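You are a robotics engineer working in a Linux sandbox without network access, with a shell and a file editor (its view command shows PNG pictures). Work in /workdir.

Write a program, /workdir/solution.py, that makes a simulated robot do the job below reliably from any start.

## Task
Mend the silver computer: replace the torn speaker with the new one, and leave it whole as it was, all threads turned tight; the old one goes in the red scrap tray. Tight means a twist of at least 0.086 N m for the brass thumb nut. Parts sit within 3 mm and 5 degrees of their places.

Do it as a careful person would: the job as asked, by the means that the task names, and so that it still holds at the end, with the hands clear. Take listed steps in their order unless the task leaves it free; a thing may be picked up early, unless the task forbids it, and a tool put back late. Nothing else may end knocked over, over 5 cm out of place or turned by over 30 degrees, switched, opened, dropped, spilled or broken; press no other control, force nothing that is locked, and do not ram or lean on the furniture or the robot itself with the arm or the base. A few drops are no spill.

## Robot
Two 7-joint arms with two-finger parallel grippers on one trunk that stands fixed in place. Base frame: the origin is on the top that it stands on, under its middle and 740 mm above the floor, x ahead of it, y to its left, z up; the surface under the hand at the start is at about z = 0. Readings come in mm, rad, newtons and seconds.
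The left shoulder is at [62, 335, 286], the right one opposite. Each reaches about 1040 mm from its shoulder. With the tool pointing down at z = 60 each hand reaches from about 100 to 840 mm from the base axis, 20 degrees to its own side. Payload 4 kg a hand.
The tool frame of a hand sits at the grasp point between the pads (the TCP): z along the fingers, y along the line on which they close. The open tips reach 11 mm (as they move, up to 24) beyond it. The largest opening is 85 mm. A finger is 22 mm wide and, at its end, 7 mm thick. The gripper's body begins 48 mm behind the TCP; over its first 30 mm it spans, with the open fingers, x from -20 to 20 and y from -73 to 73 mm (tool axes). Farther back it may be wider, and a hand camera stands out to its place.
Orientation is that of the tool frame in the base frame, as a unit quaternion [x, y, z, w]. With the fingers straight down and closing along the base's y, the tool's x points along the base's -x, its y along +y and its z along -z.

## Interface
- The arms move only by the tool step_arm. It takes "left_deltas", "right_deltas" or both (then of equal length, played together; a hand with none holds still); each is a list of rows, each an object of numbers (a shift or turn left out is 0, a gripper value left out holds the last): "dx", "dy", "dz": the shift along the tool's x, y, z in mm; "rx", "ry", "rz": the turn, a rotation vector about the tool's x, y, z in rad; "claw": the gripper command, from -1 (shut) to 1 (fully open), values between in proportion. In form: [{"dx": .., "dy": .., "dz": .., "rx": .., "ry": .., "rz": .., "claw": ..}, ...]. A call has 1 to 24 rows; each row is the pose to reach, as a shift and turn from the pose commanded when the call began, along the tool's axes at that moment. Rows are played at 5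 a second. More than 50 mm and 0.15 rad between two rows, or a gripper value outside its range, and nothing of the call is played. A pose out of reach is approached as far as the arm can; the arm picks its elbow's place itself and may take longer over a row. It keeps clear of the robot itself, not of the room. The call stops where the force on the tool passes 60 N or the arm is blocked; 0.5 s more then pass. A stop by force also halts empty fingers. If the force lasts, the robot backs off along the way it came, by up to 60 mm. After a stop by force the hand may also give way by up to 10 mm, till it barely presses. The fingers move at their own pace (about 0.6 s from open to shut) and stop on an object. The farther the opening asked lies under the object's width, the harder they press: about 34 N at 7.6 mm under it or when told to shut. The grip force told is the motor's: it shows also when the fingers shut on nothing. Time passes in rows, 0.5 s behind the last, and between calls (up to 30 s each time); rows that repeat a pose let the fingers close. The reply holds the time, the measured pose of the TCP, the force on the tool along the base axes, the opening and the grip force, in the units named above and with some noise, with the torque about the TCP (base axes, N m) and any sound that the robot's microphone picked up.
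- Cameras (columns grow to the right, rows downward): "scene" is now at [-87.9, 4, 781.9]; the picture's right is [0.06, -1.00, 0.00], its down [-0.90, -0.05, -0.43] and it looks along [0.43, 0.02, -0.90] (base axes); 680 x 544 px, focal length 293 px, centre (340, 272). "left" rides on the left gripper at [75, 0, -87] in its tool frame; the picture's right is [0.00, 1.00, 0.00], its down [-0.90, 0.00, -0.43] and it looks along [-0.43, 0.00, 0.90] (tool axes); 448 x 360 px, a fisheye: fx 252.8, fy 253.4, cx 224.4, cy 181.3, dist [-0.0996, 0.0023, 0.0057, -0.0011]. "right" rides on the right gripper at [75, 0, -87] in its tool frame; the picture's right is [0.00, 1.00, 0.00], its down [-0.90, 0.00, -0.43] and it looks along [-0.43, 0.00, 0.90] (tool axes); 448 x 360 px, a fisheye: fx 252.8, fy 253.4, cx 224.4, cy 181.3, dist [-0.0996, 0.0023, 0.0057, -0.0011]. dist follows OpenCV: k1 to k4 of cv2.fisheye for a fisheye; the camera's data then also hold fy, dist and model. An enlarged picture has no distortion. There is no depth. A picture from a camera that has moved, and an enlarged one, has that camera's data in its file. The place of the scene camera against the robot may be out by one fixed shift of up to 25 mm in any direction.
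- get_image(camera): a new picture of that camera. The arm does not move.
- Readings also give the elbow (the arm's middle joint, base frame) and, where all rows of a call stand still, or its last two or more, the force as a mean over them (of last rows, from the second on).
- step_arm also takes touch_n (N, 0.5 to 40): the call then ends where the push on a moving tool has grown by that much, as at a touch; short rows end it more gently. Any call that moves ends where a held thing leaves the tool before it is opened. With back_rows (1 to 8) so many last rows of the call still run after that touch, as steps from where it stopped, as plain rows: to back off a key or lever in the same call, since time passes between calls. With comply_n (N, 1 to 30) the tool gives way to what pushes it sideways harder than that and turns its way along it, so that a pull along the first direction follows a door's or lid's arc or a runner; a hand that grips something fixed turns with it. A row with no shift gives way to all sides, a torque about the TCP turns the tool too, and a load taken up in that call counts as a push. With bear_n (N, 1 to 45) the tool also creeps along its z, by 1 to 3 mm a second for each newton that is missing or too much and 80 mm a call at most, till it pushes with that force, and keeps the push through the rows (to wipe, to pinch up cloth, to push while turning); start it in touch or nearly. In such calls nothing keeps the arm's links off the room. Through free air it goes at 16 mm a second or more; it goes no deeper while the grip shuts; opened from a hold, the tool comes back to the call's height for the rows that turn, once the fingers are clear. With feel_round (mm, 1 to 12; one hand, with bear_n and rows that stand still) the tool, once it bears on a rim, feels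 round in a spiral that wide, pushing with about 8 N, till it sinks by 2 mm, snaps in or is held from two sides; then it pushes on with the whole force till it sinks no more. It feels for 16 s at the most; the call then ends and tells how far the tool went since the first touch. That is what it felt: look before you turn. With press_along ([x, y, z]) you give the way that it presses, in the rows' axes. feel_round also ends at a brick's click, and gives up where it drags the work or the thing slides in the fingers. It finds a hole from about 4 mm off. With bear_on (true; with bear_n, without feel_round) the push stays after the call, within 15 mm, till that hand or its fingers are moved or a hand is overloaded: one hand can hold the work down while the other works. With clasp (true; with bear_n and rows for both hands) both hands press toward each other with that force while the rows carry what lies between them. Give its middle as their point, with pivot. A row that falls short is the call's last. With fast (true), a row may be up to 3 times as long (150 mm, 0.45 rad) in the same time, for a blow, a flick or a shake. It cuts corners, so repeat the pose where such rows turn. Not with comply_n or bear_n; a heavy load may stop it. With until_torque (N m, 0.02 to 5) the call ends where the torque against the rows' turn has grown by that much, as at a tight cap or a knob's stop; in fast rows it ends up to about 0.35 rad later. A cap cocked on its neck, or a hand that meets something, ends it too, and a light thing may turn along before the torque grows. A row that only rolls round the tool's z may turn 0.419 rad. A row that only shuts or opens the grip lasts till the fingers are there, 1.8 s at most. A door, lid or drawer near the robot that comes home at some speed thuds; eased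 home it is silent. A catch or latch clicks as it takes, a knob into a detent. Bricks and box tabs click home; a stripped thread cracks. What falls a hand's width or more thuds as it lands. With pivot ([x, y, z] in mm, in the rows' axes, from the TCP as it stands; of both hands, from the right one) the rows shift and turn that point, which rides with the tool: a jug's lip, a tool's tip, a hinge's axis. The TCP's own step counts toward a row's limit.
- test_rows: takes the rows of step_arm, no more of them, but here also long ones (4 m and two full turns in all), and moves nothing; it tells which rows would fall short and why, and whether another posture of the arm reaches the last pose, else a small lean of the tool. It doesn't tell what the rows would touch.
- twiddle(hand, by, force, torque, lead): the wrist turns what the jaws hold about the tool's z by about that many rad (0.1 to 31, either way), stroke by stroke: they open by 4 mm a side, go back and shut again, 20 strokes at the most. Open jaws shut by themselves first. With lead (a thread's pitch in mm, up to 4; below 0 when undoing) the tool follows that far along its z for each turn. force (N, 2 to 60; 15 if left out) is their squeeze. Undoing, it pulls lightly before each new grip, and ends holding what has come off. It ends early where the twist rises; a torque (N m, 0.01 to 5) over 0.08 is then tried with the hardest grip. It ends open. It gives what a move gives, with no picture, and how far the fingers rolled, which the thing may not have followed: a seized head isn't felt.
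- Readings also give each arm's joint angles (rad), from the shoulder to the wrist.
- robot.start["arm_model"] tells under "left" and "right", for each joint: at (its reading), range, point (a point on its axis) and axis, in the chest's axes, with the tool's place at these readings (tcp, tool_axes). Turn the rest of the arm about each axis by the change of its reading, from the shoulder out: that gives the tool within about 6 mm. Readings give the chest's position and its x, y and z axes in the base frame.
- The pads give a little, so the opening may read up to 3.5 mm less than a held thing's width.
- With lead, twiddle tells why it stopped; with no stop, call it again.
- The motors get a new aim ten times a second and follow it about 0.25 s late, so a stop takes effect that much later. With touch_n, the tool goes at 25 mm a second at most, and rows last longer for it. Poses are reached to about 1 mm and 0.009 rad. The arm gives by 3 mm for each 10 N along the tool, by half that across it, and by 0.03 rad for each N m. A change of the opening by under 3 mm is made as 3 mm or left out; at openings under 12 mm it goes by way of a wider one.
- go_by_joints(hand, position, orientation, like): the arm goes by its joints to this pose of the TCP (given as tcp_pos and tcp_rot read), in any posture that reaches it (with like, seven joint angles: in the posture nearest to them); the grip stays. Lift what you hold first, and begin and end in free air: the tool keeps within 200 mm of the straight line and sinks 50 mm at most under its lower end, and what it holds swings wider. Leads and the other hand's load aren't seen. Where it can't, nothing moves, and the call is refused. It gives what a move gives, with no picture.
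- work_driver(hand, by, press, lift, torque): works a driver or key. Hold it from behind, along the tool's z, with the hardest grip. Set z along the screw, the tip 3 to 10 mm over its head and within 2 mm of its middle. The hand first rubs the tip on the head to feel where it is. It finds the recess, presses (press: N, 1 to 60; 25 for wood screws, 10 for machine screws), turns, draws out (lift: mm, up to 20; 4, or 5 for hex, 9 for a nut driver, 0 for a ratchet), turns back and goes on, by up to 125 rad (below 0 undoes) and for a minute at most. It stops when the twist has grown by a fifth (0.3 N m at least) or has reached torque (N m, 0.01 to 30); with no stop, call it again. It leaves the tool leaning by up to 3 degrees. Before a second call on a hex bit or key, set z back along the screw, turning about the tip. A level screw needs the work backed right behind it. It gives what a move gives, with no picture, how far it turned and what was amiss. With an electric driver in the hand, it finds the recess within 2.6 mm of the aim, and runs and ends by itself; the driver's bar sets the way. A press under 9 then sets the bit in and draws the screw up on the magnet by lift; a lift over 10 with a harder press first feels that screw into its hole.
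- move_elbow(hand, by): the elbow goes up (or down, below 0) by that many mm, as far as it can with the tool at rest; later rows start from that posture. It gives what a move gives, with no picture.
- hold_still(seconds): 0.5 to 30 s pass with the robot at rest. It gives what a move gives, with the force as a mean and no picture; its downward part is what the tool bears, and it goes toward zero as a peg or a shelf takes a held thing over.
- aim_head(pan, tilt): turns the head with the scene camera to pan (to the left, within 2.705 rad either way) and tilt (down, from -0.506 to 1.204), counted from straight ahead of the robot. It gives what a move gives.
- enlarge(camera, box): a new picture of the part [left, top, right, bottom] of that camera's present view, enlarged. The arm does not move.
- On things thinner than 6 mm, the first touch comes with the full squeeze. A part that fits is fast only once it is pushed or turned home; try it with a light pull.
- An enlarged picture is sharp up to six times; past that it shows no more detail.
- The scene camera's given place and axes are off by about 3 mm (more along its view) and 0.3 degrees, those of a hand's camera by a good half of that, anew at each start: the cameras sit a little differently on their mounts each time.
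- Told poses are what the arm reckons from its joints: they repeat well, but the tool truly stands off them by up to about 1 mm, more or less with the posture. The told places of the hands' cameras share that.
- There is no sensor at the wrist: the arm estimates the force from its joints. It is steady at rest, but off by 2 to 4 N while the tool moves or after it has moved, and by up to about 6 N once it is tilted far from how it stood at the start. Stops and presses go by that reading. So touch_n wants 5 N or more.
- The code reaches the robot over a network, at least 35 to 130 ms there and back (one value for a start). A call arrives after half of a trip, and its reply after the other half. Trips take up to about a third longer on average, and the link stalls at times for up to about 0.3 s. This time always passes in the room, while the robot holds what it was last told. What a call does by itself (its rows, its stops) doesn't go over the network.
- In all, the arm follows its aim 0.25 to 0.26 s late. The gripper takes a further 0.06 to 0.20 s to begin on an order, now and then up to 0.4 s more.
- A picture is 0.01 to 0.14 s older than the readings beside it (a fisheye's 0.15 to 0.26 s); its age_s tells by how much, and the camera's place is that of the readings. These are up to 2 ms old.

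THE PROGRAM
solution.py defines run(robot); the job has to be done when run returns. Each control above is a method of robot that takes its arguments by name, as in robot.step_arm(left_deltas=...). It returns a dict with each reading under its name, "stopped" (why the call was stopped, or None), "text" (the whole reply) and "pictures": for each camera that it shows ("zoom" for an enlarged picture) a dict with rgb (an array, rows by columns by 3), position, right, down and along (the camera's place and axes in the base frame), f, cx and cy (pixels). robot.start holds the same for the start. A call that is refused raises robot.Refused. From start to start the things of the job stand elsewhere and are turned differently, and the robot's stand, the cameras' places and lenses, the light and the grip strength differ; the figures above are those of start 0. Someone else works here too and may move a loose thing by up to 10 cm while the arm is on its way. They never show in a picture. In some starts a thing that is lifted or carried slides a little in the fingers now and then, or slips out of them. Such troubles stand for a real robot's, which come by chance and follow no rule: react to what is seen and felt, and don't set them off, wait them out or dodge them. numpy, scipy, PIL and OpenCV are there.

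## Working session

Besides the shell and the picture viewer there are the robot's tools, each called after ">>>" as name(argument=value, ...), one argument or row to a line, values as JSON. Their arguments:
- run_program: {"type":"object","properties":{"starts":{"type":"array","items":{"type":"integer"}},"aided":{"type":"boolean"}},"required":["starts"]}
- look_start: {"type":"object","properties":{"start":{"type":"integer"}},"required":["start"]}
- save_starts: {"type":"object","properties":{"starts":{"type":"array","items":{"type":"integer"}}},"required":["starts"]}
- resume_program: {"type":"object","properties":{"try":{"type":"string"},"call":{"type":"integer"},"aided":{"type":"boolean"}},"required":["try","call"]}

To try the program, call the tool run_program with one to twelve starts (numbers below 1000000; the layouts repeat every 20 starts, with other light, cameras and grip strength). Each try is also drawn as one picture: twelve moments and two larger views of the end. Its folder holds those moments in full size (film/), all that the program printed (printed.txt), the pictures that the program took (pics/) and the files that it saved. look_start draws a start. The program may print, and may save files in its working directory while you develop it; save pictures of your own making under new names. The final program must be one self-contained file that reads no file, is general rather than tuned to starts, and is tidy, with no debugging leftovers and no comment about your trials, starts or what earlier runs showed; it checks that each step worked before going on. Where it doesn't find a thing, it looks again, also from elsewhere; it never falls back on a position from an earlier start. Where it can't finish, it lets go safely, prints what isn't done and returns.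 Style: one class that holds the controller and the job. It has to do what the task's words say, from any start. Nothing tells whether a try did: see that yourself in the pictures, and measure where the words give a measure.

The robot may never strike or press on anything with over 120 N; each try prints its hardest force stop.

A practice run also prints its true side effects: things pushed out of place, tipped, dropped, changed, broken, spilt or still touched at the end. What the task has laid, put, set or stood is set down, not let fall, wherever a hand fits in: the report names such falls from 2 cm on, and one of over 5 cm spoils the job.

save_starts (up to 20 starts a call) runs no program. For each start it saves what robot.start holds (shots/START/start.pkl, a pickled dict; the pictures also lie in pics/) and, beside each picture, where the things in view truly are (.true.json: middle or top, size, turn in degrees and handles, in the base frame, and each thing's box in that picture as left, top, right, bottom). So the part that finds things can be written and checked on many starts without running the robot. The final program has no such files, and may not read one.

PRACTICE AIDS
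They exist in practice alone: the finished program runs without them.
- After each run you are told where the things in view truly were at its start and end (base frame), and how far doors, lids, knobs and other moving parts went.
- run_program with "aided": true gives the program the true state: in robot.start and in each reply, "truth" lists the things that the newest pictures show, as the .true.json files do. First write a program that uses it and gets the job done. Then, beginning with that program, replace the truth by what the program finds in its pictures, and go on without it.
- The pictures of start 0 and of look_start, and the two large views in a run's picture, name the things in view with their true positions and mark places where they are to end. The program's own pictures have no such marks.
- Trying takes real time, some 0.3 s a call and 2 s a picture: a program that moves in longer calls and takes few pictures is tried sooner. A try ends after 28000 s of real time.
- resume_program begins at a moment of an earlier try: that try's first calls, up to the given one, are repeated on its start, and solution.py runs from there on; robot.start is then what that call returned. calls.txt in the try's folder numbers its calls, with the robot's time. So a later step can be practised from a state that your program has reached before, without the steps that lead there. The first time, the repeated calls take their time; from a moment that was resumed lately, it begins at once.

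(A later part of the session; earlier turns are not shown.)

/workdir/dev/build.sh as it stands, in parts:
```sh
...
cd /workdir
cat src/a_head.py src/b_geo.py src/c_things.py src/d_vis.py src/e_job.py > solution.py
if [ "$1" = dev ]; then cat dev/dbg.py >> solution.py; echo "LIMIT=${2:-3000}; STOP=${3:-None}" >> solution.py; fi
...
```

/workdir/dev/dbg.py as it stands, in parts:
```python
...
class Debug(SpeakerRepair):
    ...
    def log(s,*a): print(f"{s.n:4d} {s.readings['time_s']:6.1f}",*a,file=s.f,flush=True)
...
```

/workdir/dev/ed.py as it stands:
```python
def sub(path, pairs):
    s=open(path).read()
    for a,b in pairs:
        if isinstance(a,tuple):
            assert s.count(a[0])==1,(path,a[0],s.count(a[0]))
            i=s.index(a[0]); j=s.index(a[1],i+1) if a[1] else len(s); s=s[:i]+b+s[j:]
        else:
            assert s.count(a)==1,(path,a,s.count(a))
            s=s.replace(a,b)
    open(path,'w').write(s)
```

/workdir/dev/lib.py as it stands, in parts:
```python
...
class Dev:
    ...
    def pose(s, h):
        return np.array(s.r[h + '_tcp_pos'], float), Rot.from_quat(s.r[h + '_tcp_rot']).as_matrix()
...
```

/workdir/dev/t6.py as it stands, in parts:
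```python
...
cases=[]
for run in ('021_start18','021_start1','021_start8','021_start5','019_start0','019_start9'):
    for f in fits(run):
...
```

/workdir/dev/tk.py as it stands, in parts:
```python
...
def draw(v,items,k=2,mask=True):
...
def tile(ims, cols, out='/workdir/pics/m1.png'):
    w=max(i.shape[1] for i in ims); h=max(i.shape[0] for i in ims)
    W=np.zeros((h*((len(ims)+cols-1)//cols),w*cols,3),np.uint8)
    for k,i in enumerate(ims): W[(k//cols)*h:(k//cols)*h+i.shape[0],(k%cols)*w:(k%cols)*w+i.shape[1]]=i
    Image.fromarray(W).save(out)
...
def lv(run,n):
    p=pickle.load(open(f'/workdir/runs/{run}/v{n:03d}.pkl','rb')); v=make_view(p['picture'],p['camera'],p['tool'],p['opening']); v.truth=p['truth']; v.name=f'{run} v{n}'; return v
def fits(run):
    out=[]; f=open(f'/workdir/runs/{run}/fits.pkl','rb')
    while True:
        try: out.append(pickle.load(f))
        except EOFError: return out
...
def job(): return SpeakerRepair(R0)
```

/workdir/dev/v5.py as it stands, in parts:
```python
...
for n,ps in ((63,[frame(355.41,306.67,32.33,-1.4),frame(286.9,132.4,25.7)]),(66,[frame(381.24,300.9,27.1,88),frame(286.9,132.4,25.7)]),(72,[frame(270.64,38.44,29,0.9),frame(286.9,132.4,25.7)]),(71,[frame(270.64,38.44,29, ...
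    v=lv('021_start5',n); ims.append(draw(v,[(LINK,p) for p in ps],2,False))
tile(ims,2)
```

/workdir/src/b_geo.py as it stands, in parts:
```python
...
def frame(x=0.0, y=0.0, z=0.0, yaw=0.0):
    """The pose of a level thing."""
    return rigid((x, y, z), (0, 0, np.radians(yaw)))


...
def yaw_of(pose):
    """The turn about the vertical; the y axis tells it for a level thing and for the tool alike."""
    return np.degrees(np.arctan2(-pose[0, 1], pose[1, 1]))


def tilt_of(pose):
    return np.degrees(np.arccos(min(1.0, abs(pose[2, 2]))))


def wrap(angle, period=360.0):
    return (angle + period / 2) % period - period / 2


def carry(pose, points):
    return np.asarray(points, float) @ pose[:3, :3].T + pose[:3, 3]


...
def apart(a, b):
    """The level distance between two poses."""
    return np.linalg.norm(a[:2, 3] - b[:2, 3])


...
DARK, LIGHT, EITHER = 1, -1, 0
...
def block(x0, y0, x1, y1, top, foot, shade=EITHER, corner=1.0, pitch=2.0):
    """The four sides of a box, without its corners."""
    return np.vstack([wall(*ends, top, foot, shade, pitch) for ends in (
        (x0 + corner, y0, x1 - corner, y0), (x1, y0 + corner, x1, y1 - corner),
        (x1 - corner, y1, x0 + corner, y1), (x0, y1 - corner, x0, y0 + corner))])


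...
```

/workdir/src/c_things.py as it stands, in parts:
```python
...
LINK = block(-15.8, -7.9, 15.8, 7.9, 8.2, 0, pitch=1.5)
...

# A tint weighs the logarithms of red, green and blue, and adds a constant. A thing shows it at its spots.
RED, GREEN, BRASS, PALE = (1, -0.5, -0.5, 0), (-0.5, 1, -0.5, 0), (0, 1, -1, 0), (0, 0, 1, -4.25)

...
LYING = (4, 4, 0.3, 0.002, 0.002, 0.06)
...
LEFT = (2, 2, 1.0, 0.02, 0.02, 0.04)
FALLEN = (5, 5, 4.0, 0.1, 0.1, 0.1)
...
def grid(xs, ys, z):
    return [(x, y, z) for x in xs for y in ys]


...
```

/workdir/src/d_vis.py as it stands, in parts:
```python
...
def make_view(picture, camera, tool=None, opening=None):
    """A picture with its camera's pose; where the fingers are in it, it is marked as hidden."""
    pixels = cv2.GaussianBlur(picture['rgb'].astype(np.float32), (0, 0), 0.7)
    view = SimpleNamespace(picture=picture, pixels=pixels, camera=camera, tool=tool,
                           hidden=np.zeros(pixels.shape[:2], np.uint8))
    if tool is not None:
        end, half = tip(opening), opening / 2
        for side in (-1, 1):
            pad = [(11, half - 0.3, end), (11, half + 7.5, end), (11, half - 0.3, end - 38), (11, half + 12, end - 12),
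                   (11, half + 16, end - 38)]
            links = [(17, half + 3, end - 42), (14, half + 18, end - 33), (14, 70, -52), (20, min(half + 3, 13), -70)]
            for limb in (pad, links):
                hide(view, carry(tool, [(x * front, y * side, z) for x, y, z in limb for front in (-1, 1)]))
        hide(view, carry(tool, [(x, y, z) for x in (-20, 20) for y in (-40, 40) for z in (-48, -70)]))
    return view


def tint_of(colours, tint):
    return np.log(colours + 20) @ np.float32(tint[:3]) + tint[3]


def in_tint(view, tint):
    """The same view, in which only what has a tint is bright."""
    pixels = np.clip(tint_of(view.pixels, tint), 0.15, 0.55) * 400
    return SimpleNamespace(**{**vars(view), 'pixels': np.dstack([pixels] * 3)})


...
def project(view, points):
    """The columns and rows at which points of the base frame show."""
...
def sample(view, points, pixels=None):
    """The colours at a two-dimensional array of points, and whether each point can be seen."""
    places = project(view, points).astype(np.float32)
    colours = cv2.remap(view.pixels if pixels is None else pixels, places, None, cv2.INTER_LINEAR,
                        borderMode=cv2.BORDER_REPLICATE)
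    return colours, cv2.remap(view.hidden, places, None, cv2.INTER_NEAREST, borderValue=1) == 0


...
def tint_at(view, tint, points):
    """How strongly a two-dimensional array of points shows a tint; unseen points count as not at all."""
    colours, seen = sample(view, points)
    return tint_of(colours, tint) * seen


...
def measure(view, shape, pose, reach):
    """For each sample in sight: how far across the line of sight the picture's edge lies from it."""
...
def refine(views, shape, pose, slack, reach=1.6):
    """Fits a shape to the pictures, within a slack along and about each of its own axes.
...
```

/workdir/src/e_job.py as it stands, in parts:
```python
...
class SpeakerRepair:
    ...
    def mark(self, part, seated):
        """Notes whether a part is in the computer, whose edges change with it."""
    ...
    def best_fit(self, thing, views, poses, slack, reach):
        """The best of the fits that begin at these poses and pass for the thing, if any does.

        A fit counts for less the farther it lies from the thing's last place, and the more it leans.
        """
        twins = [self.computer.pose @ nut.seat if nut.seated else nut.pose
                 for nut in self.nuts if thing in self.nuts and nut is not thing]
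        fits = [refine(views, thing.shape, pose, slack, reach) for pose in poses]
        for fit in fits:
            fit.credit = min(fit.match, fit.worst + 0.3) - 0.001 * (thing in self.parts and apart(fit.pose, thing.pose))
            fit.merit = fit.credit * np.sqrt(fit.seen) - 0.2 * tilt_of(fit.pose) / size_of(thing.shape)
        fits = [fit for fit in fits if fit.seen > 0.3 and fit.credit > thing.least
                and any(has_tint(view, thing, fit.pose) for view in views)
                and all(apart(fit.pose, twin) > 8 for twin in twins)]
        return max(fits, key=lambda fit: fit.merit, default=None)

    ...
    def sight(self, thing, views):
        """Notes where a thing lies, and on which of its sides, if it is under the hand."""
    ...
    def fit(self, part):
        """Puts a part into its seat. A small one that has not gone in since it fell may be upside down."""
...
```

```bash
cd /workdir && python3 - <<'EOF'
exec(open('dev/ed.py').read())
sub('src/e_job.py',[
("""            fit.credit = min(fit.match, fit.worst + 0.3) - 0.001 * (thing in self.parts and apart(fit.pose, thing.pose))
""","""            distance = 0 if thing.pose is None else apart(fit.pose, thing.pose)
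            fit.credit = min(fit.match, fit.worst + 0.3) - 0.001 * distance
""")])
EOF
cat > dev/t9.py <<'EOF'
exec(open('/workdir/dev/tk.py').read())
# replay the recorded two-view sightings with the present code
from multiprocessing import Pool
NAMES={'torn speaker':'torn speaker','new speaker':'new speaker','bracket':'speaker bracket','near thumb nut':'brass thumb nut','far thumb nut':'brass thumb nut','guard':'green speaker guard','link':'white speaker link','computer':'silver computer','scrap tray':'red scrap tray'}
def one(a):
    run,f=a
    J=job(); T={t.name:t for t in [J.computer,J.tray,*J.parts]}
    th=T[f['name']]
    for q in J.parts: J.mark(q,q.name in f['seated'])
    for n,p in f['poses'].items(): T[n].pose=p
    th.pose=f['before']; th.lost=True
    vs=[lv(run,f['n']-1),lv(run,f['n'])]
    t=time.time(); r=J.sight(th,vs)
    tr=[(q['centre'],q['tilt'],q['foot_top_z']) for q in (vs[1].truth or vs[0].truth or []) if q['name']==NAMES[th.name] and 'centre' in q and th in J.parts]
    if r and tr: tr=[min(tr,key=lambda q:np.hypot(*(np.array(q[0][:2])-th.pose[:2,3])))]
    s=lambda p:f'({p[0,3]:.0f},{p[1,3]:.0f},{p[2,3]:.1f} y{yaw_of(p):.0f} t{tilt_of(p):.0f})'
    return f"{run[:3]}_{run[9:]} v{f['n']} {f['name']} old {f['fit'] and s(f['fit']['pose'])} new {r and th.stance+s(th.pose)+f' m{r.match:.2f} w{r.worst:.2f}'} {tr} {time.time()-t:.0f}s"
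only=[a[1:] for a in sys.argv[1:] if a[0]=='=']
jobs=[(run,f) for run in sys.argv[1:] if run[0]!='=' for f in fits(run) if f['kind']=='sight' and (not only or any(o in f['name'] for o in only))]
cv2.setNumThreads(1)
with Pool(8) as p:
    for l in p.imap(one,jobs): print(l)
EOF
nproc; time OMP_NUM_THREADS=1 python3 dev/t9.py 023_start46 023_start52 022_start27 022_start30 022_start32 021_start{1,18,4,5,6,8} =link =nut =brack
```

```text
2
023_46 v11 link old (470,-255,17.4 y0 t3) new upended(539,-196,0.1 y-91 t0) m0.87 w0.81 [([539.0, -196.0, 16.0], 90, [0.0, 32.0])] 63s
023_46 v14 link old (440,-261,-1.8 y-1 t12) new upended(540,-195,0.3 y89 t0) m0.97 w0.90 [([539.0, -196.0, 16.0], 90, [0.0, 32.0])] 56s
023_46 v17 link old (421,-254,19.4 y-0 t4) new upended(540,-195,0.2 y89 t0) m0.97 w0.88 [([539.0, -196.0, 16.0], 90, [0.0, 32.0])] 69s
023_46 v20 link old (512,-156,-5.8 y-89 t3) new upended(540,-195,0.2 y90 t0) m0.96 w0.86 [([539.0, -196.0, 16.0], 90, [0.0, 32.0])] 58s
023_46 v23 link old (559,-3,21.9 y-82 t17) new upended(539,-196,0.3 y-91 t0) m1.00 w0.98 [([539.0, -196.0, 16.0], 90, [0.0, 32.0])] 62s
023_46 v26 link old (586,138,30.8 y-97 t1) new upright(586,138,30.8 y-97 t1) m0.90 w0.70 [([539.0, -196.0, 16.0], 90, [0.0, 32.0])] 67s
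023_46 v28 link old (430,171,35.2 y-92 t1) new upright(592,275,0.3 y-100 t24) m0.93 w0.80 [([539.0, -196.0, 16.0], 90, [0.0, 32.0])] 70s
023_46 v31 link old (421,217,17.2 y-90 t3) new upright(257,48,4.4 y-3 t3) m0.93 w0.80 [([539.0, -196.0, 16.0], 90, [0.0, 32.0])] 70s
023_46 v34 link old (421,175,17.0 y-90 t0) new upright(261,141,16.7 y174 t2) m0.96 w0.92 [([539.0, -196.0, 16.0], 90, [0.0, 32.0])] 65s
023_46 v37 link old (421,175,17.6 y-90 t2) new upright(266,142,21.6 y176 t3) m0.91 w0.87 [([539.0, -196.0, 16.0], 90, [0.0, 32.0])] 69s
023_52 v18 link old (507,-300,0.2 y-0 t9) new upright(507,-300,0.2 y-0 t9) m1.00 w0.97 [([508.0, -300.0, 4.0], 0, [0.0, 8.0])] 74s
023_52 v20 link old (542,-259,5.0 y1 t1) new upright(542,-259,5.0 y1 t1) m0.91 w0.68 [([508.0, -300.0, 4.0], 0, [0.0, 8.0])] 71s
023_52 v22 link old (532,-240,3.4 y1 t0) new upright(532,-240,3.4 y1 t0) m0.87 w0.58 [([508.0, -300.0, 4.0], 0, [0.0, 8.0])] 75s
023_52 v24 link old (542,-221,6.0 y1 t1) new upright(542,-221,6.0 y1 t1) m0.91 w0.71 [([508.0, -300.0, 4.0], 0, [0.0, 8.0])] 75s
023_52 v26 link old (542,-222,5.8 y1 t4) new upright(542,-222,5.8 y1 t4) m0.94 w0.79 [([508.0, -300.0, 4.0], 0, [0.0, 8.0])] 75s
023_52 v28 link old (541,-233,-0.0 y0 t0) new upright(541,-233,-0.0 y0 t0) m0.91 w0.71 [([508.0, -300.0, 4.0], 0, [0.0, 8.0])] 75s
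023_52 v30 link old (541,-232,4.2 y1 t6) new upright(541,-232,4.2 y1 t6) m0.95 w0.82 [([508.0, -300.0, 4.0], 0, [0.0, 8.0])] 69s
023_52 v34 far thumb nut old (381,-168,12.0 y-61 t0) new toppled(381,-168,12.0 y-61 t0) m0.81 w0.71 [([382.0, -170.0, 19.0], 90, [9.0, 29.0])] 41s
022_27 v9 link old (483,-264,0.4 y-1 t5) new upright(483,-263,0.1 y-0 t0) m0.92 w0.74 [([483.0, -264.0, 4.0], 0, [0.0, 8.0])] 65s
022_27 v12 link old (484,-265,0.9 y-0 t17) new upright(484,-264,-0.1 y-0 t0) m0.82 w0.74 [([483.0, -264.0, 4.0], 0, [0.0, 8.0])] 65s
022_27 v15 link old (483,-264,-0.1 y-1 t15) new upright(484,-263,-0.2 y-1 t0) m0.91 w0.89 [([483.0, -264.0, 4.0], 0, [0.0, 8.0])] 61s
022_27 v18 link old (486,-265,-0.5 y-3 t1) new upright(486,-265,-0.1 y-2 t0) m0.83 w0.74 [([486.0, -266.0, 4.0], 0, [0.0, 8.0])] 71s
022_27 v21 link old (487,-262,0.1 y-0 t18) new upright(487,-260,-0.2 y-1 t0) m0.83 w0.74 [([487.0, -261.0, 4.0], 0, [0.0, 8.0])] 64s
022_27 v24 link old (487,-260,-0.9 y-1 t2) new upright(487,-260,-0.3 y-1 t0) m0.83 w0.74 [([487.0, -261.0, 4.0], 0, [0.0, 8.0])] 65s
022_27 v39 bracket old (316,-66,1.7 y15 t17) new upright(316,-66,1.7 y15 t17) m0.62 w0.49 [([307.0, -62.0, 26.0], 15, [7.0, 45.0])] 24s
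022_27 v42 bracket old (300,-53,20.9 y30 t13) new upright(300,-53,20.9 y30 t13) m0.67 w0.63 [([300.0, -54.0, 25.0], 15, [7.0, 42.0])] 26s
022_30 v9 link old (438,-89,12.1 y9 t6) new upright(438,-89,12.1 y9 t6) m0.84 w0.76 [([438.0, -89.0, 16.0], 0, [12.0, 20.0])] 60s
022_32 v44 link old (520,-223,-1.1 y8 t1) new upright(520,-223,-0.2 y7 t0) m1.00 w0.97 [([520.0, -223.0, 4.0], 0, [0.0, 8.0])] 74s
021_1 v62 link old (329,348,31.4 y83 t13) new upright(238,183,23.9 y0 t0) m0.83 w0.74 [([238.0, 183.0, 30.0], 0, [26.0, 34.0])] 79s
021_5 v60 link old (385,302,17.6 y88 t3) new upright(287,132,24.6 y0 t1) m0.90 w0.84 [([287.0, 133.0, 30.0], 0, [26.0, 34.0])] 76s
021_5 v63 link old (419,250,18.4 y90 t14) new upright(359,305,25.6 y-0 t3) m0.78 w0.50 [([287.0, 133.0, 30.0], 0, [26.0, 34.0])] 68s
021_5 v66 link old (286,133,27.7 y4 t29) new upright(381,301,27.2 y88 t2) m0.83 w0.78 [([287.0, 133.0, 30.0], 0, [26.0, 34.0])] 64s
021_5 v69 link old (270,39,25.4 y0 t20) new upright(287,132,25.4 y-0 t2) m0.86 w0.79 [([287.0, 133.0, 30.0], 0, [26.0, 34.0])] 76s
021_5 v72 link old (287,133,27.1 y-1 t11) new upright(286,133,28.4 y-1 t8) m0.98 w0.93 [([287.0, 133.0, 30.0], 0, [26.0, 34.0])] 74s
021_5 v75 link old (383,300,22.7 y88 t8) new upright(287,132,23.5 y-0 t1) m0.78 w0.74 [([288.0, 133.0, 30.0], 0, [26.0, 34.0])] 56s
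021_6 v16 far thumb nut old (470,-203,10.8 y0 t4) new upright(471,-202,11.8 y-0 t0) m0.97 w0.94 [([470.0, -203.0, 17.0], 180, [12.0, 21.0])] 33s
021_6 v19 far thumb nut old (471,-203,10.1 y0 t5) new upright(472,-202,11.7 y-0 t0) m0.97 w0.94 [([472.0, -203.0, 17.0], 180, [12.0, 21.0])] 30s
021_6 v56 far thumb nut old (501,-285,-1.7 y-0 t5) new upright(502,-285,-0.2 y-0 t0) m0.97 w0.95 [([502.0, -286.0, 5.0], 180, [0.0, 9.0])] 28s
real	5m9.154s
user	8m35.072s
sys	0m9.331s
```

```bash
cd /workdir && cat > dev/t10.py <<'EOF'
exec(open('/workdir/dev/tk.py').read())
L=[('023_start46',26,586,138,30.8,-97),('023_start46',28,592,275,.3,-100),('023_start46',31,257,48,4.4,-3),('023_start46',34,261,141,16.7,174),('023_start52',20,542,-259,5,1),('023_start52',30,541,-232,4.2,1),('021_start5',63,359,305,25.6,0),('021_start5',66,381,301,27.2,88),
('021_start5',69,287,132,25.4,0),('021_start1',62,238,183,24,0),('022_start30',9,438,-89,12.1,9),('022_start27',12,484,-264,0,0)]
ims=[]
for run,n,x,y,z,yaw in L:
    v=lv(run,n); p=frame(x,y,z,yaw); k=5
    im=draw(v,[(LINK,p)],k=k,mask=False); u,w=((project(v,carry(p,[0,0,8]))+.5)*k).astype(int)
    im=np.pad(im,((200,200),(200,200),(0,0)))[w:w+400,u:u+400].copy(); cv2.putText(im,f'{run} {n}',(4,14),0,0.5,(255,255,0),1); ims.append(im)
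    c,seen=sample(v,carry(p,grid((-13,-6,0,6,13),(-5,5),8.2))[None]); print(run,n,np.round(np.median(c[0],axis=0)),np.round(c[0].mean(1).min()),np.round(c[0].mean(1).max()),'image p90/p99',np.percentile(v.pixels.mean(2),[90,99]).round())
tile(ims,4)
EOF
rm -f pics/m1.png; python3 dev/t10.py
```

```text
Traceback (most recent call last):
  File "/workdir/dev/t10.py", line 8, in <module>
    im=np.pad(im,((200,200),(200,200),(0,0)))[w:w+400,u:u+400].copy(); cv2.putText(im,f'{run} {n}',(4,14),0,0.5,(255,255,0),1); ims.append(im)
                                                                       ~~~~~~~~~~~^^^^^^^^^^^^^^^^^^^^^^^^^^^^^^^^^^^^^^^^^^^^
cv2.error: OpenCV(4.12.0) :-1: error: (-5:Bad argument) in function 'putText'
> Overload resolution failed:
>  - Layout of the output array img is incompatible with cv::Mat
>  - Expected Ptr<cv::UMat> for argument 'img'
```

View /workdir/pics/m1.png

```text
The path /workdir/pics/m1.png does not exist. Please provide a valid path.
```

```bash
cd /workdir && python3 - <<'EOF'
s=open('dev/t10.py').read()
s=s.replace("    v=lv(run,n); p=frame(x,y,z,yaw); k=5\n","    p=frame(x,y,z,yaw); k=5; vs=[lv(run,n-1),lv(run,n)]; sn=[measure(v,LINK,p,.5).in_sight.mean() for v in vs]; v=vs[int(sn[1]>=sn[0])]; print(np.round(sn,2),end=' ')\n")
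open('dev/t10.py','w').write(s)
EOF
rm -f pics/m1.png; python3 dev/t10.py
```

```text
[1. 0.] 023_start46 26 [79. 86. 81.] 62.0 117.0 image p90/p99 [184. 205.]
[1. 0.] 023_start46 28 [105. 106. 106.] 99.0 162.0 image p90/p99 [188. 204.]
[0. 1.] 023_start46 31 [ 74. 118.  97.] 79.0 110.0 image p90/p99 [178. 198.]
[0.22 1.  ] 023_start46 34 [61. 61. 65.] 58.0 159.0 image p90/p99 [170. 192.]
[1. 1.] 023_start52 20 [43. 58. 65.] 48.0 59.0 image p90/p99 [132. 171.]
[1. 1.] 023_start52 30 [47. 60. 66.] 48.0 68.0 image p90/p99 [147. 186.]
[1. 1.] 021_start5 63 [64. 63. 62.] 61.0 97.0 image p90/p99 [164. 179.]
[1. 1.] 021_start5 66 [133. 133. 129.] 69.0 232.0 image p90/p99 [169. 184.]
[1. 1.] 021_start5 69 [240. 238. 231.] 234.0 240.0 image p90/p99 [163. 199.]
[1. 1.] 021_start1 62 [230. 221. 202.] 216.0 221.0 image p90/p99 [150. 180.]
[1. 1.] 022_start30 9 [253. 249. 235.] 241.0 248.0 image p90/p99 [172. 210.]
[1. 1.] 022_start27 12 [199. 197. 195.] 194.0 202.0 image p90/p99 [141. 181.]
```

View /workdir/pics/m1.png

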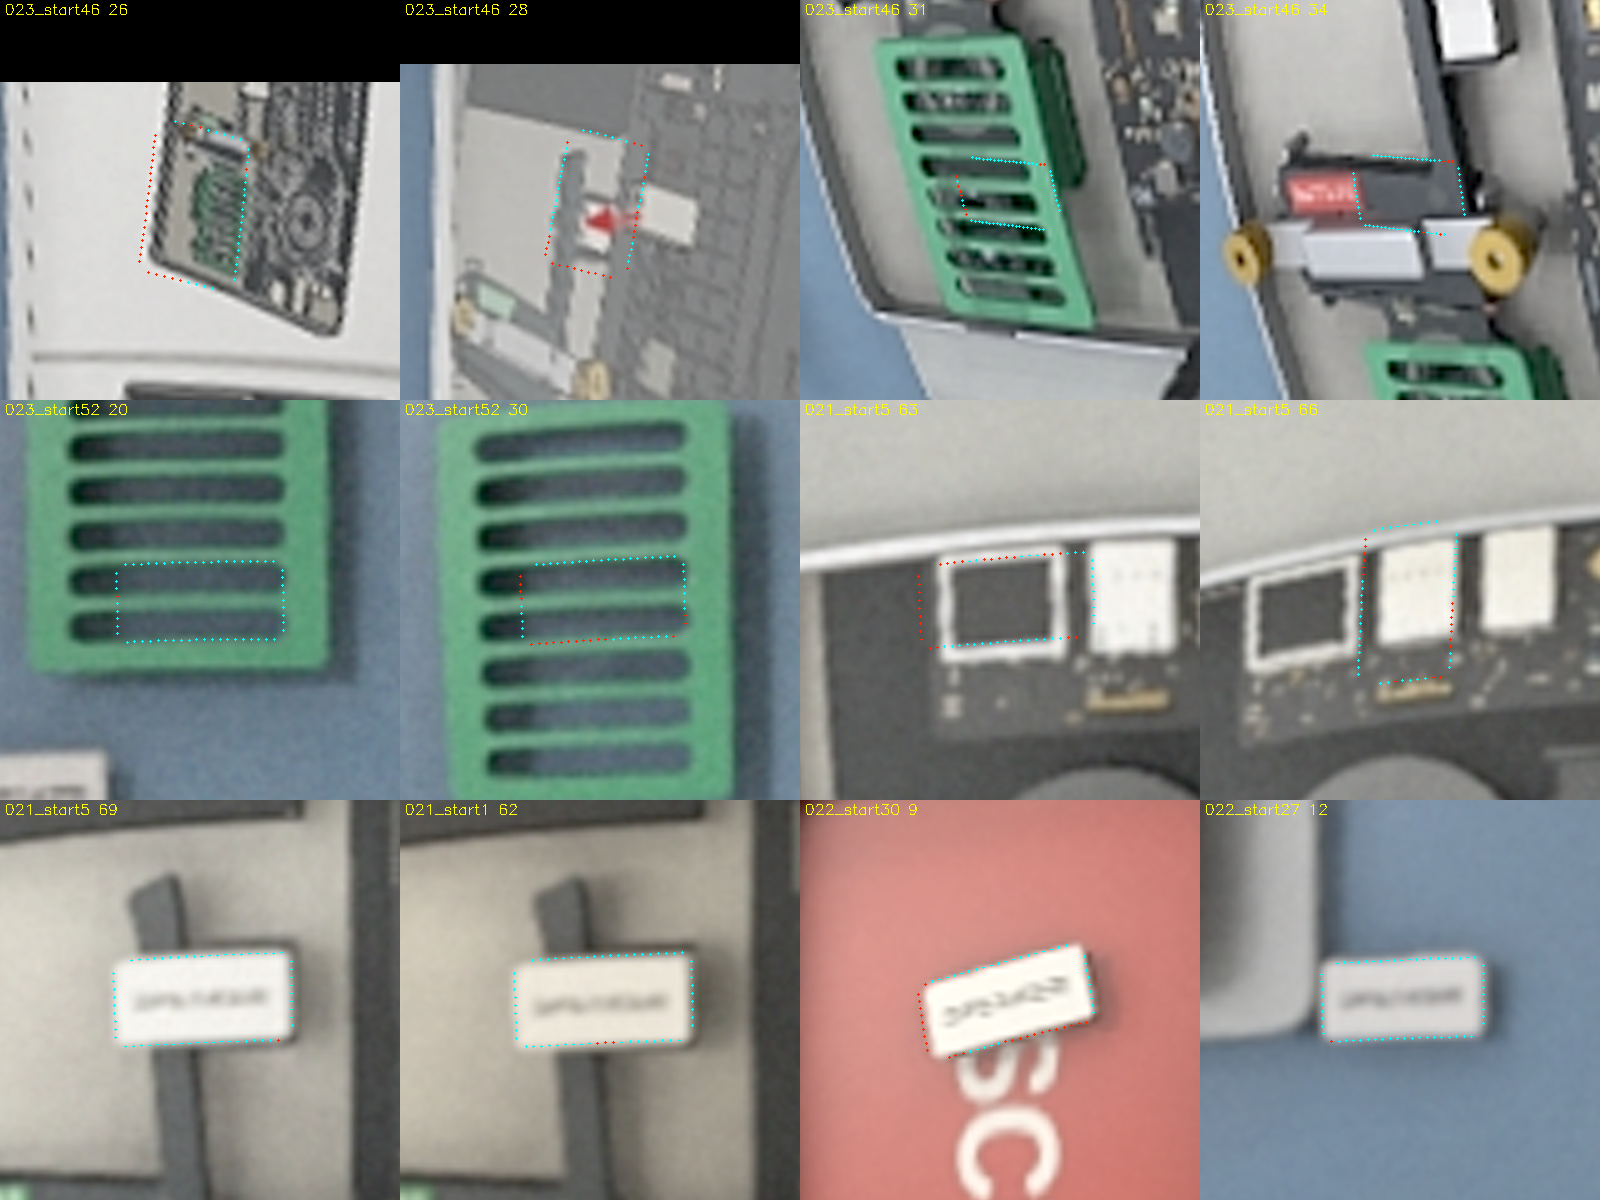

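```bash
cd /workdir && cat > dev/t10.py <<'EOF'
exec(open('/workdir/dev/tk.py').read())
J=job(); T={t.name:t for t in J.parts}
import collections
R=collections.defaultdict(list)
for run in sorted(glob.glob('/workdir/runs/02[123]_*')):
    run=run.split('/')[-1]
    for f in fits(run):
        if f['kind']=='load' or not f['fit'] or f['name'] not in ('link','bracket') or f.get('stance')=='toppled': continue
        th=T[f['name']]; p=f['fit']['pose']
        for n in ([f['n']]+[f['n']-1]*(f['kind']=='sight')):
            v=lv(run,n); tr=[t for t in v.truth if th.name in t['name'] and 'centre' in t]
            if not tr or np.hypot(*(np.array(tr[0]['centre'][:2])-p[:2,3]))>4: continue
            c,seen=sample(v,carry(p,th.spots)[None])
            if seen.sum()<3: continue
            c=c[seen]; b=np.sort(c.mean(1))[len(c)//5]; 
            R[th.name].append((round(float(b)),round(float(np.sort(c[:,2])[len(c)//5])),round(float(b/np.percentile(v.pixels.mean(2),90)),2),run[1:3]+run[9:],n))
for k,v in R.items():
    print(k,len(v)); print(sorted(v)[:10]); print(sorted(v,key=lambda a:a[2])[:8]); print(np.median([a[0] for a in v]))
v=lv('023_start46',11); c,_=sample(v,carry(frame(539,-196,0,90),grid((-5,0,5),(-2,2),31.6))[None]); print(c.round()[0].tolist())
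EOF
python3 dev/t10.py
```

```text
link 96
[(91, 86, 0.81, '2237', 45), (95, 93, 0.77, '2225', 41), (98, 92, 0.82, '2237', 44), (101, 92, 0.84, '211', 59), (105, 95, 0.85, '211', 58), (107, 104, 0.79, '2225', 42), (110, 102, 0.76, '2230', 47), (110, 102, 0.76, '2230', 48), (110, 106, 0.91, '2232', 47), (111, 108, 0.88, '2227', 75)]
[(110, 102, 0.76, '2230', 47), (110, 102, 0.76, '2230', 48), (95, 93, 0.77, '2225', 41), (127, 130, 0.79, '2223', 41), (107, 104, 0.79, '2225', 42), (125, 127, 0.8, '2223', 42), (120, 110, 0.8, '2224', 45), (114, 107, 0.81, '215', 56)]
160.0
bracket 52
[(112, 112, 1.17, '2232', 31), (115, 117, 1.06, '2227', 62), (119, 119, 1.22, '2225', 21), (128, 129, 1.22, '2225', 28), (130, 128, 1.48, '2237', 31), (130, 132, 0.8, '2227', 43), (132, 129, 1.18, '2230', 34), (135, 129, 1.26, '2224', 32), (138, 135, 1.11, '2230', 24), (144, 143, 1.49, '2237', 21)]
[(130, 132, 0.8, '2227', 43), (164, 167, 0.92, '2227', 41), (115, 117, 1.06, '2227', 62), (138, 135, 1.11, '2230', 24), (144, 150, 1.13, '2235', 32), (112, 112, 1.17, '2232', 31), (132, 129, 1.18, '2230', 34), (151, 149, 1.22, '2221', 32)]
188.5
[[206.0, 208.0, 210.0], [213.0, 216.0, 219.0], [214.0, 215.0, 217.0], [223.0, 227.0, 230.0], [217.0, 219.0, 221.0], [228.0, 231.0, 235.0]]
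```

```bash
cd /workdir && python3 - <<'EOF'
exec(open('dev/ed.py').read())
sub('src/d_vis.py',[
("""    view = SimpleNamespace(picture=picture, pixels=pixels, camera=camera, tool=tool,
""","""    view = SimpleNamespace(picture=picture, pixels=pixels, camera=camera, tool=tool, white=np.percentile(pixels, 90),
"""),
("""def tint_of(colours, tint):
    return np.log(colours + 20) @ np.float32(tint[:3]) + tint[3]
""","""def tint_of(view, colours, tint):
    return np.log(colours / np.float32(view.white) + 0.12) @ np.float32(tint[:3]) + tint[3]
"""),
("tint_of(view.pixels, tint)","tint_of(view, view.pixels, tint)"),
("tint_of(colours, tint) * seen","tint_of(view, colours, tint) * seen"),
])
sub('src/c_things.py',[
("""# A tint weighs the logarithms of red, green and blue, and adds a constant. A thing shows it at its spots.
""","""# A tint weighs the logarithms of red, green and blue, taken against the picture's white, and adds a constant.
# A thing shows it at its spots.
"""),
("(0, 0, 1, -4.25)","(0.33, 0.33, 0.33, 0.43)")])
EOF
sed -i 's/Pool(8)/Pool(2)/' dev/t9.py
time OMP_NUM_THREADS=1 timeout 560 python3 dev/t9.py 023_start46 023_start52 022_start27 021_start5 =link =brack | cut -c1-130
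```

```text
023_46 v11 link old (470,-255,17.4 y0 t3) new upended(539,-196,0.1 y-91 t0) m0.87 w0.81 [([539.0, -196.0, 16.0], 90, [0.0, 32.0])]
023_46 v14 link old (440,-261,-1.8 y-1 t12) new upended(540,-195,0.3 y89 t0) m0.97 w0.90 [([539.0, -196.0, 16.0], 90, [0.0, 32.0])
023_46 v17 link old (421,-254,19.4 y-0 t4) new upended(540,-195,0.2 y89 t0) m0.97 w0.88 [([539.0, -196.0, 16.0], 90, [0.0, 32.0])]
023_46 v20 link old (512,-156,-5.8 y-89 t3) new upended(540,-195,0.2 y90 t0) m0.96 w0.86 [([539.0, -196.0, 16.0], 90, [0.0, 32.0])
023_46 v23 link old (559,-3,21.9 y-82 t17) new upended(539,-196,0.3 y-91 t0) m1.00 w0.98 [([539.0, -196.0, 16.0], 90, [0.0, 32.0])
023_46 v26 link old (586,138,30.8 y-97 t1) new upright(406,25,29.3 y-2 t13) m0.97 w0.94 [([539.0, -196.0, 16.0], 90, [0.0, 32.0])]
023_46 v28 link old (430,171,35.2 y-92 t1) new None [([539.0, -196.0, 16.0], 90, [0.0, 32.0])] 15s
023_46 v31 link old (421,217,17.2 y-90 t3) new None [([539.0, -196.0, 16.0], 90, [0.0, 32.0])] 13s
023_46 v34 link old (421,175,17.0 y-90 t0) new upright(383,354,8.0 y-91 t0) m0.91 w0.86 [([539.0, -196.0, 16.0], 90, [0.0, 32.0])]
023_46 v37 link old (421,175,17.6 y-90 t2) new None [([539.0, -196.0, 16.0], 90, [0.0, 32.0])] 16s
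023_52 v18 link old (507,-300,0.2 y-0 t9) new upright(507,-300,0.2 y-0 t9) m1.00 w0.97 [([508.0, -300.0, 4.0], 0, [0.0, 8.0])] 16s
023_52 v20 link old (542,-259,5.0 y1 t1) new upright(507,-299,0.2 y0 t0) m0.83 w0.74 [([508.0, -300.0, 4.0], 0, [0.0, 8.0])] 16s
023_52 v22 link old (532,-240,3.4 y1 t0) new upright(507,-299,1.5 y2 t10) m0.83 w0.74 [([508.0, -300.0, 4.0], 0, [0.0, 8.0])] 16s
023_52 v24 link old (542,-221,6.0 y1 t1) new upright(507,-300,2.0 y-1 t15) m0.92 w0.89 [([508.0, -300.0, 4.0], 0, [0.0, 8.0])] 16s
023_52 v26 link old (542,-222,5.8 y1 t4) new toppled(508,-299,-4.8 y2 t16) m0.82 w0.79 [([508.0, -300.0, 4.0], 0, [0.0, 8.0])] 15s
023_52 v28 link old (541,-233,-0.0 y0 t0) new upright(507,-297,5.2 y-0 t34) m0.95 w0.82 [([508.0, -300.0, 4.0], 0, [0.0, 8.0])] 15
023_52 v30 link old (541,-232,4.2 y1 t6) new upright(507,-297,5.7 y-1 t35) m0.95 w0.82 [([508.0, -300.0, 4.0], 0, [0.0, 8.0])] 15s
022_27 v9 link old (483,-264,0.4 y-1 t5) new upright(483,-263,0.1 y-0 t0) m0.92 w0.74 [([483.0, -264.0, 4.0], 0, [0.0, 8.0])] 15s
022_27 v12 link old (484,-265,0.9 y-0 t17) new upright(484,-264,-0.1 y-0 t0) m0.82 w0.74 [([483.0, -264.0, 4.0], 0, [0.0, 8.0])] 1
022_27 v15 link old (483,-264,-0.1 y-1 t15) new upright(484,-263,-0.2 y-1 t0) m0.91 w0.89 [([483.0, -264.0, 4.0], 0, [0.0, 8.0])] 
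022_27 v18 link old (486,-265,-0.5 y-3 t1) new upright(486,-265,-0.1 y-2 t0) m0.83 w0.74 [([486.0, -266.0, 4.0], 0, [0.0, 8.0])] 1
022_27 v21 link old (487,-262,0.1 y-0 t18) new upright(487,-260,-0.2 y-1 t0) m0.83 w0.74 [([487.0, -261.0, 4.0], 0, [0.0, 8.0])] 1
022_27 v24 link old (487,-260,-0.9 y-1 t2) new upright(487,-260,-0.3 y-1 t0) m0.83 w0.74 [([487.0, -261.0, 4.0], 0, [0.0, 8.0])] 1
022_27 v39 bracket old (316,-66,1.7 y15 t17) new upright(316,-66,1.7 y15 t17) m0.62 w0.49 [([307.0, -62.0, 26.0], 15, [7.0, 45.0])
022_27 v42 bracket old (300,-53,20.9 y30 t13) new upright(300,-53,20.9 y30 t13) m0.67 w0.63 [([300.0, -54.0, 25.0], 15, [7.0, 42.0
021_5 v60 link old (385,302,17.6 y88 t3) new upright(287,132,24.6 y0 t1) m0.90 w0.84 [([287.0, 133.0, 30.0], 0, [26.0, 34.0])] 14s
021_5 v63 link old (419,250,18.4 y90 t14) new upright(385,297,1.8 y90 t1) m0.72 w0.71 [([287.0, 133.0, 30.0], 0, [26.0, 34.0])] 15
021_5 v66 link old (286,133,27.7 y4 t29) new upright(382,304,28.7 y89 t8) m0.81 w0.74 [([287.0, 133.0, 30.0], 0, [26.0, 34.0])] 19
021_5 v69 link old (270,39,25.4 y0 t20) new upright(287,132,25.4 y-0 t2) m0.86 w0.79 [([287.0, 133.0, 30.0], 0, [26.0, 34.0])] 16s
021_5 v72 link old (287,133,27.1 y-1 t11) new upright(286,133,28.4 y-1 t8) m0.98 w0.93 [([287.0, 133.0, 30.0], 0, [26.0, 34.0])] 1
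021_5 v75 link old (383,300,22.7 y88 t8) new upright(287,132,23.5 y-0 t1) m0.78 w0.74 [([288.0, 133.0, 30.0], 0, [26.0, 34.0])] 19
real	3m56.865s
user	6m35.016s
sys	0m6.679s
```

```bash
cd /workdir && cat > dev/t10.py <<'EOF'
exec(open('/workdir/dev/tk.py').read())
L=[('023_start52',20),('023_start52',24),('023_start52',28),('022_start27',12),('022_start27',18),('022_start27',24)]
ims=[]
for run,n in L:
  for m in (n-1,n):
    v=lv(run,m); t=[t for t in v.truth if 'link' in t['name']]
    t=t[0] if t else tl; tl=t
    p=frame(*t['centre'][:2],t['foot_top_z'][0],t['yaw']); k=6
    f=refine([v],LINK,p,LYING,2.); p=f.pose
    im=draw(v,[(LINK,p)],k=k,mask=True); u,w=np.clip(((project(v,carry(p,[0,0,8]))+.5)*k).astype(int),0,[448*k,360*k])
    im=np.pad(im,((200,200),(200,200),(0,0)))[w:w+400,u:u+400].copy(); cv2.putText(im,f'{run} {m} m{f.match:.2f}',(4,14),0,0.5,(255,255,0),1); ims.append(im)
tile(ims,4)
EOF
rm -f pics/m1.png; python3 dev/t10.py
```

```text
(no output)
```

View /workdir/pics/m1.png

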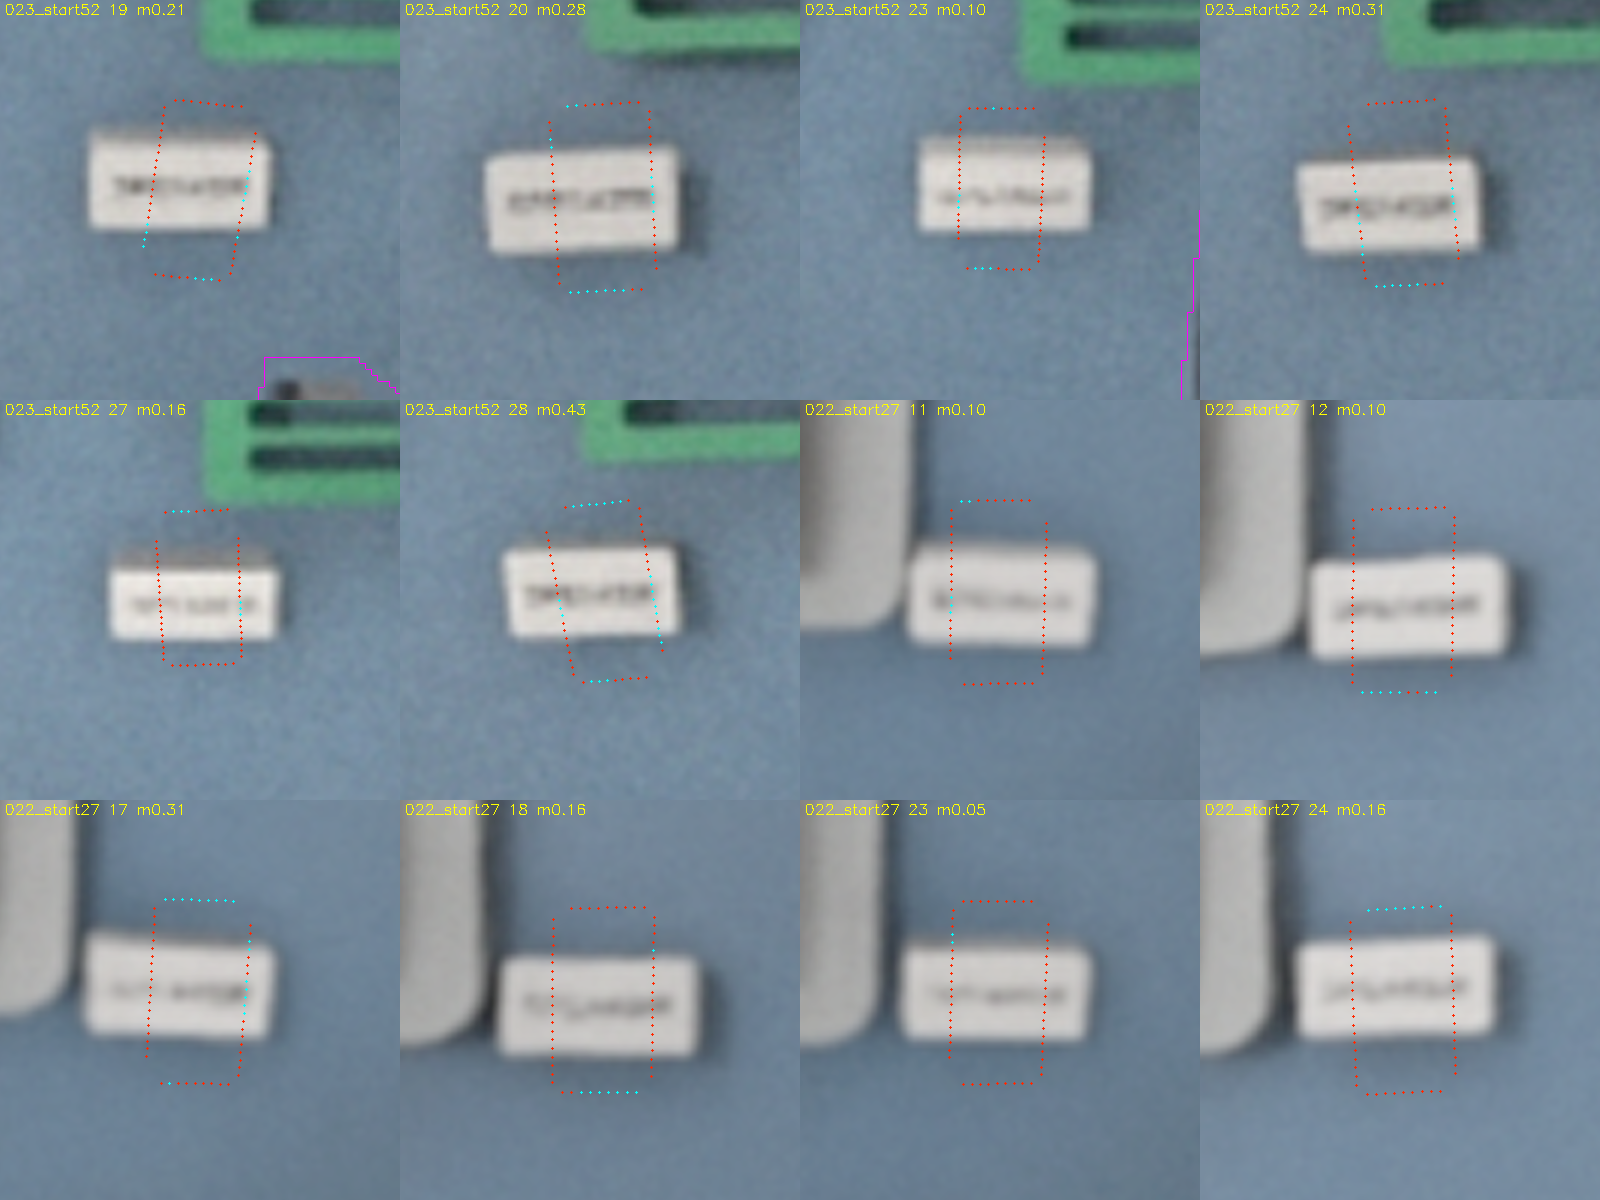

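```bash
cd /workdir && cat > dev/t10.py <<'EOF'
exec(open('/workdir/dev/tk.py').read())
import collections
TOP=block(-15.8,-7.9,15.8,7.9,8.2,8.2,LIGHT,pitch=1.5)
V={'foot':LINK,'top':TOP,'both':np.vstack([LINK,TOP]),'top.2':block(-15.7,-7.7,15.7,7.7,8.1,8.1,LIGHT,pitch=1.5)}
R=collections.defaultdict(list)
for run in sorted(glob.glob('/workdir/runs/02[123]_*')):
    run=run.split('/')[-1]
    for f in fits(run):
        if f['name']!='link' or f.get('stance')=='toppled': continue
        vs=[lv(run,n) for n in ([f['n']]+[f['n']-1]*(f['kind']=='sight'))]
        tr=[t for t in vs[0].truth if 'link' in t['name'] and 'centre' in t]
        if not tr or tr[0]['tilt']>3: continue
        t=tr[0]; q=frame(*t['centre'][:2],t['centre'][2]-4,t['yaw']+90)
        if f['kind']=='load':
            if not f['fit']: continue
            p=f['fit']['pose']; sl=(.5,2,.3,.03,.008,.012)
        else: p=q; sl=FALLEN if f['kind']=='sight' else LEFT if q[2,3]>20 else LYING
        if apart(p,q)>4: continue
        kind=f['kind']+('seat' if f['kind']=='spot' and q[2,3]>20 else '')
        for k,sh in V.items():
            g=refine(vs,sh,p,sl,2.); R[kind,k].append((g.match,g.worst,*(g.pose-q)[:3,3],tilt_of(g.pose),wrap(yaw_of(g.pose)-yaw_of(q),180)))
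np.set_printoptions(precision=2,suppress=True)
for k in sorted(R):
    a=np.array(R[k]); print(k,len(a),'match min/p10/med',np.percentile(a[:,0],[0,10,50]),'worst',np.percentile(a[:,1],[0,50]),'err mean',a[:,2:].mean(0),'sd',a[:,2:].std(0))
EOF
python3 dev/t10.py
```

```text
('load', 'both') 34 match min/p10/med [0.56 0.6  0.68] worst [0.5 0.5] err mean [ 0.14  0.51 -0.44  3.17  0.04] sd [0.45 0.53 0.61 1.86 0.33]
('load', 'foot') 34 match min/p10/med [0.72 0.8  1.  ] worst [0.5 0.5] err mean [ 0.14  0.51 -0.45  2.96 -0.06] sd [0.45 0.54 0.6  1.71 0.32]
('load', 'top') 34 match min/p10/med [0.12 0.33 0.4 ] worst [0.14 0.4 ] err mean [ 0.14  0.62 -0.35  2.35  0.06] sd [0.45 0.57 0.62 1.5  0.32]
('load', 'top.2') 34 match min/p10/med [0.12 0.33 0.4 ] worst [0.14 0.4 ] err mean [ 0.14  0.34 -0.35  2.4   0.05] sd [0.45 0.57 0.63 1.96 0.35]
('sight', 'both') 22 match min/p10/med [0.69 0.79 0.87] worst [0.65 0.85] err mean [-0.2   0.05 -0.2   4.22 -0.39] sd [0.6  0.92 1.47 1.62 0.68]
('sight', 'foot') 22 match min/p10/med [0.53 0.66 0.83] worst [0.45 0.74] err mean [-0.53 -0.11 -0.22  4.24 -0.22] sd [0.91 1.05 1.62 3.61 1.23]
('sight', 'top') 22 match min/p10/med [0.82 0.91 0.99] worst [0.71 0.95] err mean [-0.04  0.18 -0.14  4.37 -0.35] sd [0.59 1.09 1.77 1.78 0.5 ]
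('sight', 'top.2') 22 match min/p10/med [0.75 0.83 0.94] worst [0.74 0.81] err mean [-0.06  0.1   0.4   6.82 -0.42] sd [0.62 1.17 1.73 2.58 0.53]
('spot', 'both') 44 match min/p10/med [0.43 0.95 1.  ] worst [0.26 0.97] err mean [-0.04  0.48  0.01  0.01 -0.11] sd [0.43 0.6  0.07 0.   0.38]
('spot', 'foot') 44 match min/p10/med [0.6  0.91 1.  ] worst [0.5  0.95] err mean [-0.1   0.28 -0.04  0.   -0.07] sd [0.46 0.6  0.08 0.   0.34]
('spot', 'top') 44 match min/p10/med [0.26 1.   1.  ] worst [0.02 0.95] err mean [-0.04  0.52  0.06  0.01 -0.13] sd [0.44 0.62 0.08 0.01 0.39]
('spot', 'top.2') 44 match min/p10/med [0.26 0.99 1.  ] worst [0.02 0.95] err mean [-0.04  0.57  0.21  0.02 -0.16] sd [0.44 0.63 0.05 0.01 0.37]
('spotseat', 'both') 38 match min/p10/med [0.   0.65 0.9 ] worst [0.24 0.81] err mean [0.18 0.68 0.15 0.4  0.1 ] sd [0.55 0.59 0.28 0.28 0.4 ]
('spotseat', 'foot') 38 match min/p10/med [0.   0.68 0.91] worst [0.48 0.74] err mean [0.19 0.66 0.11 0.2  0.42] sd [0.55 0.6  0.33 0.13 0.52]
('spotseat', 'top') 38 match min/p10/med [0.   0.62 0.88] worst [0.36 0.76] err mean [ 0.17  0.55  0.29  0.51 -0.25] sd [0.55 1.13 0.31 0.35 0.38]
('spotseat', 'top.2') 38 match min/p10/med [0.   0.59 0.87] worst [0.36 0.72] err mean [ 0.18  0.75  0.97  1.17 -0.12] sd [0.55 1.14 0.38 0.59 0.36]
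```

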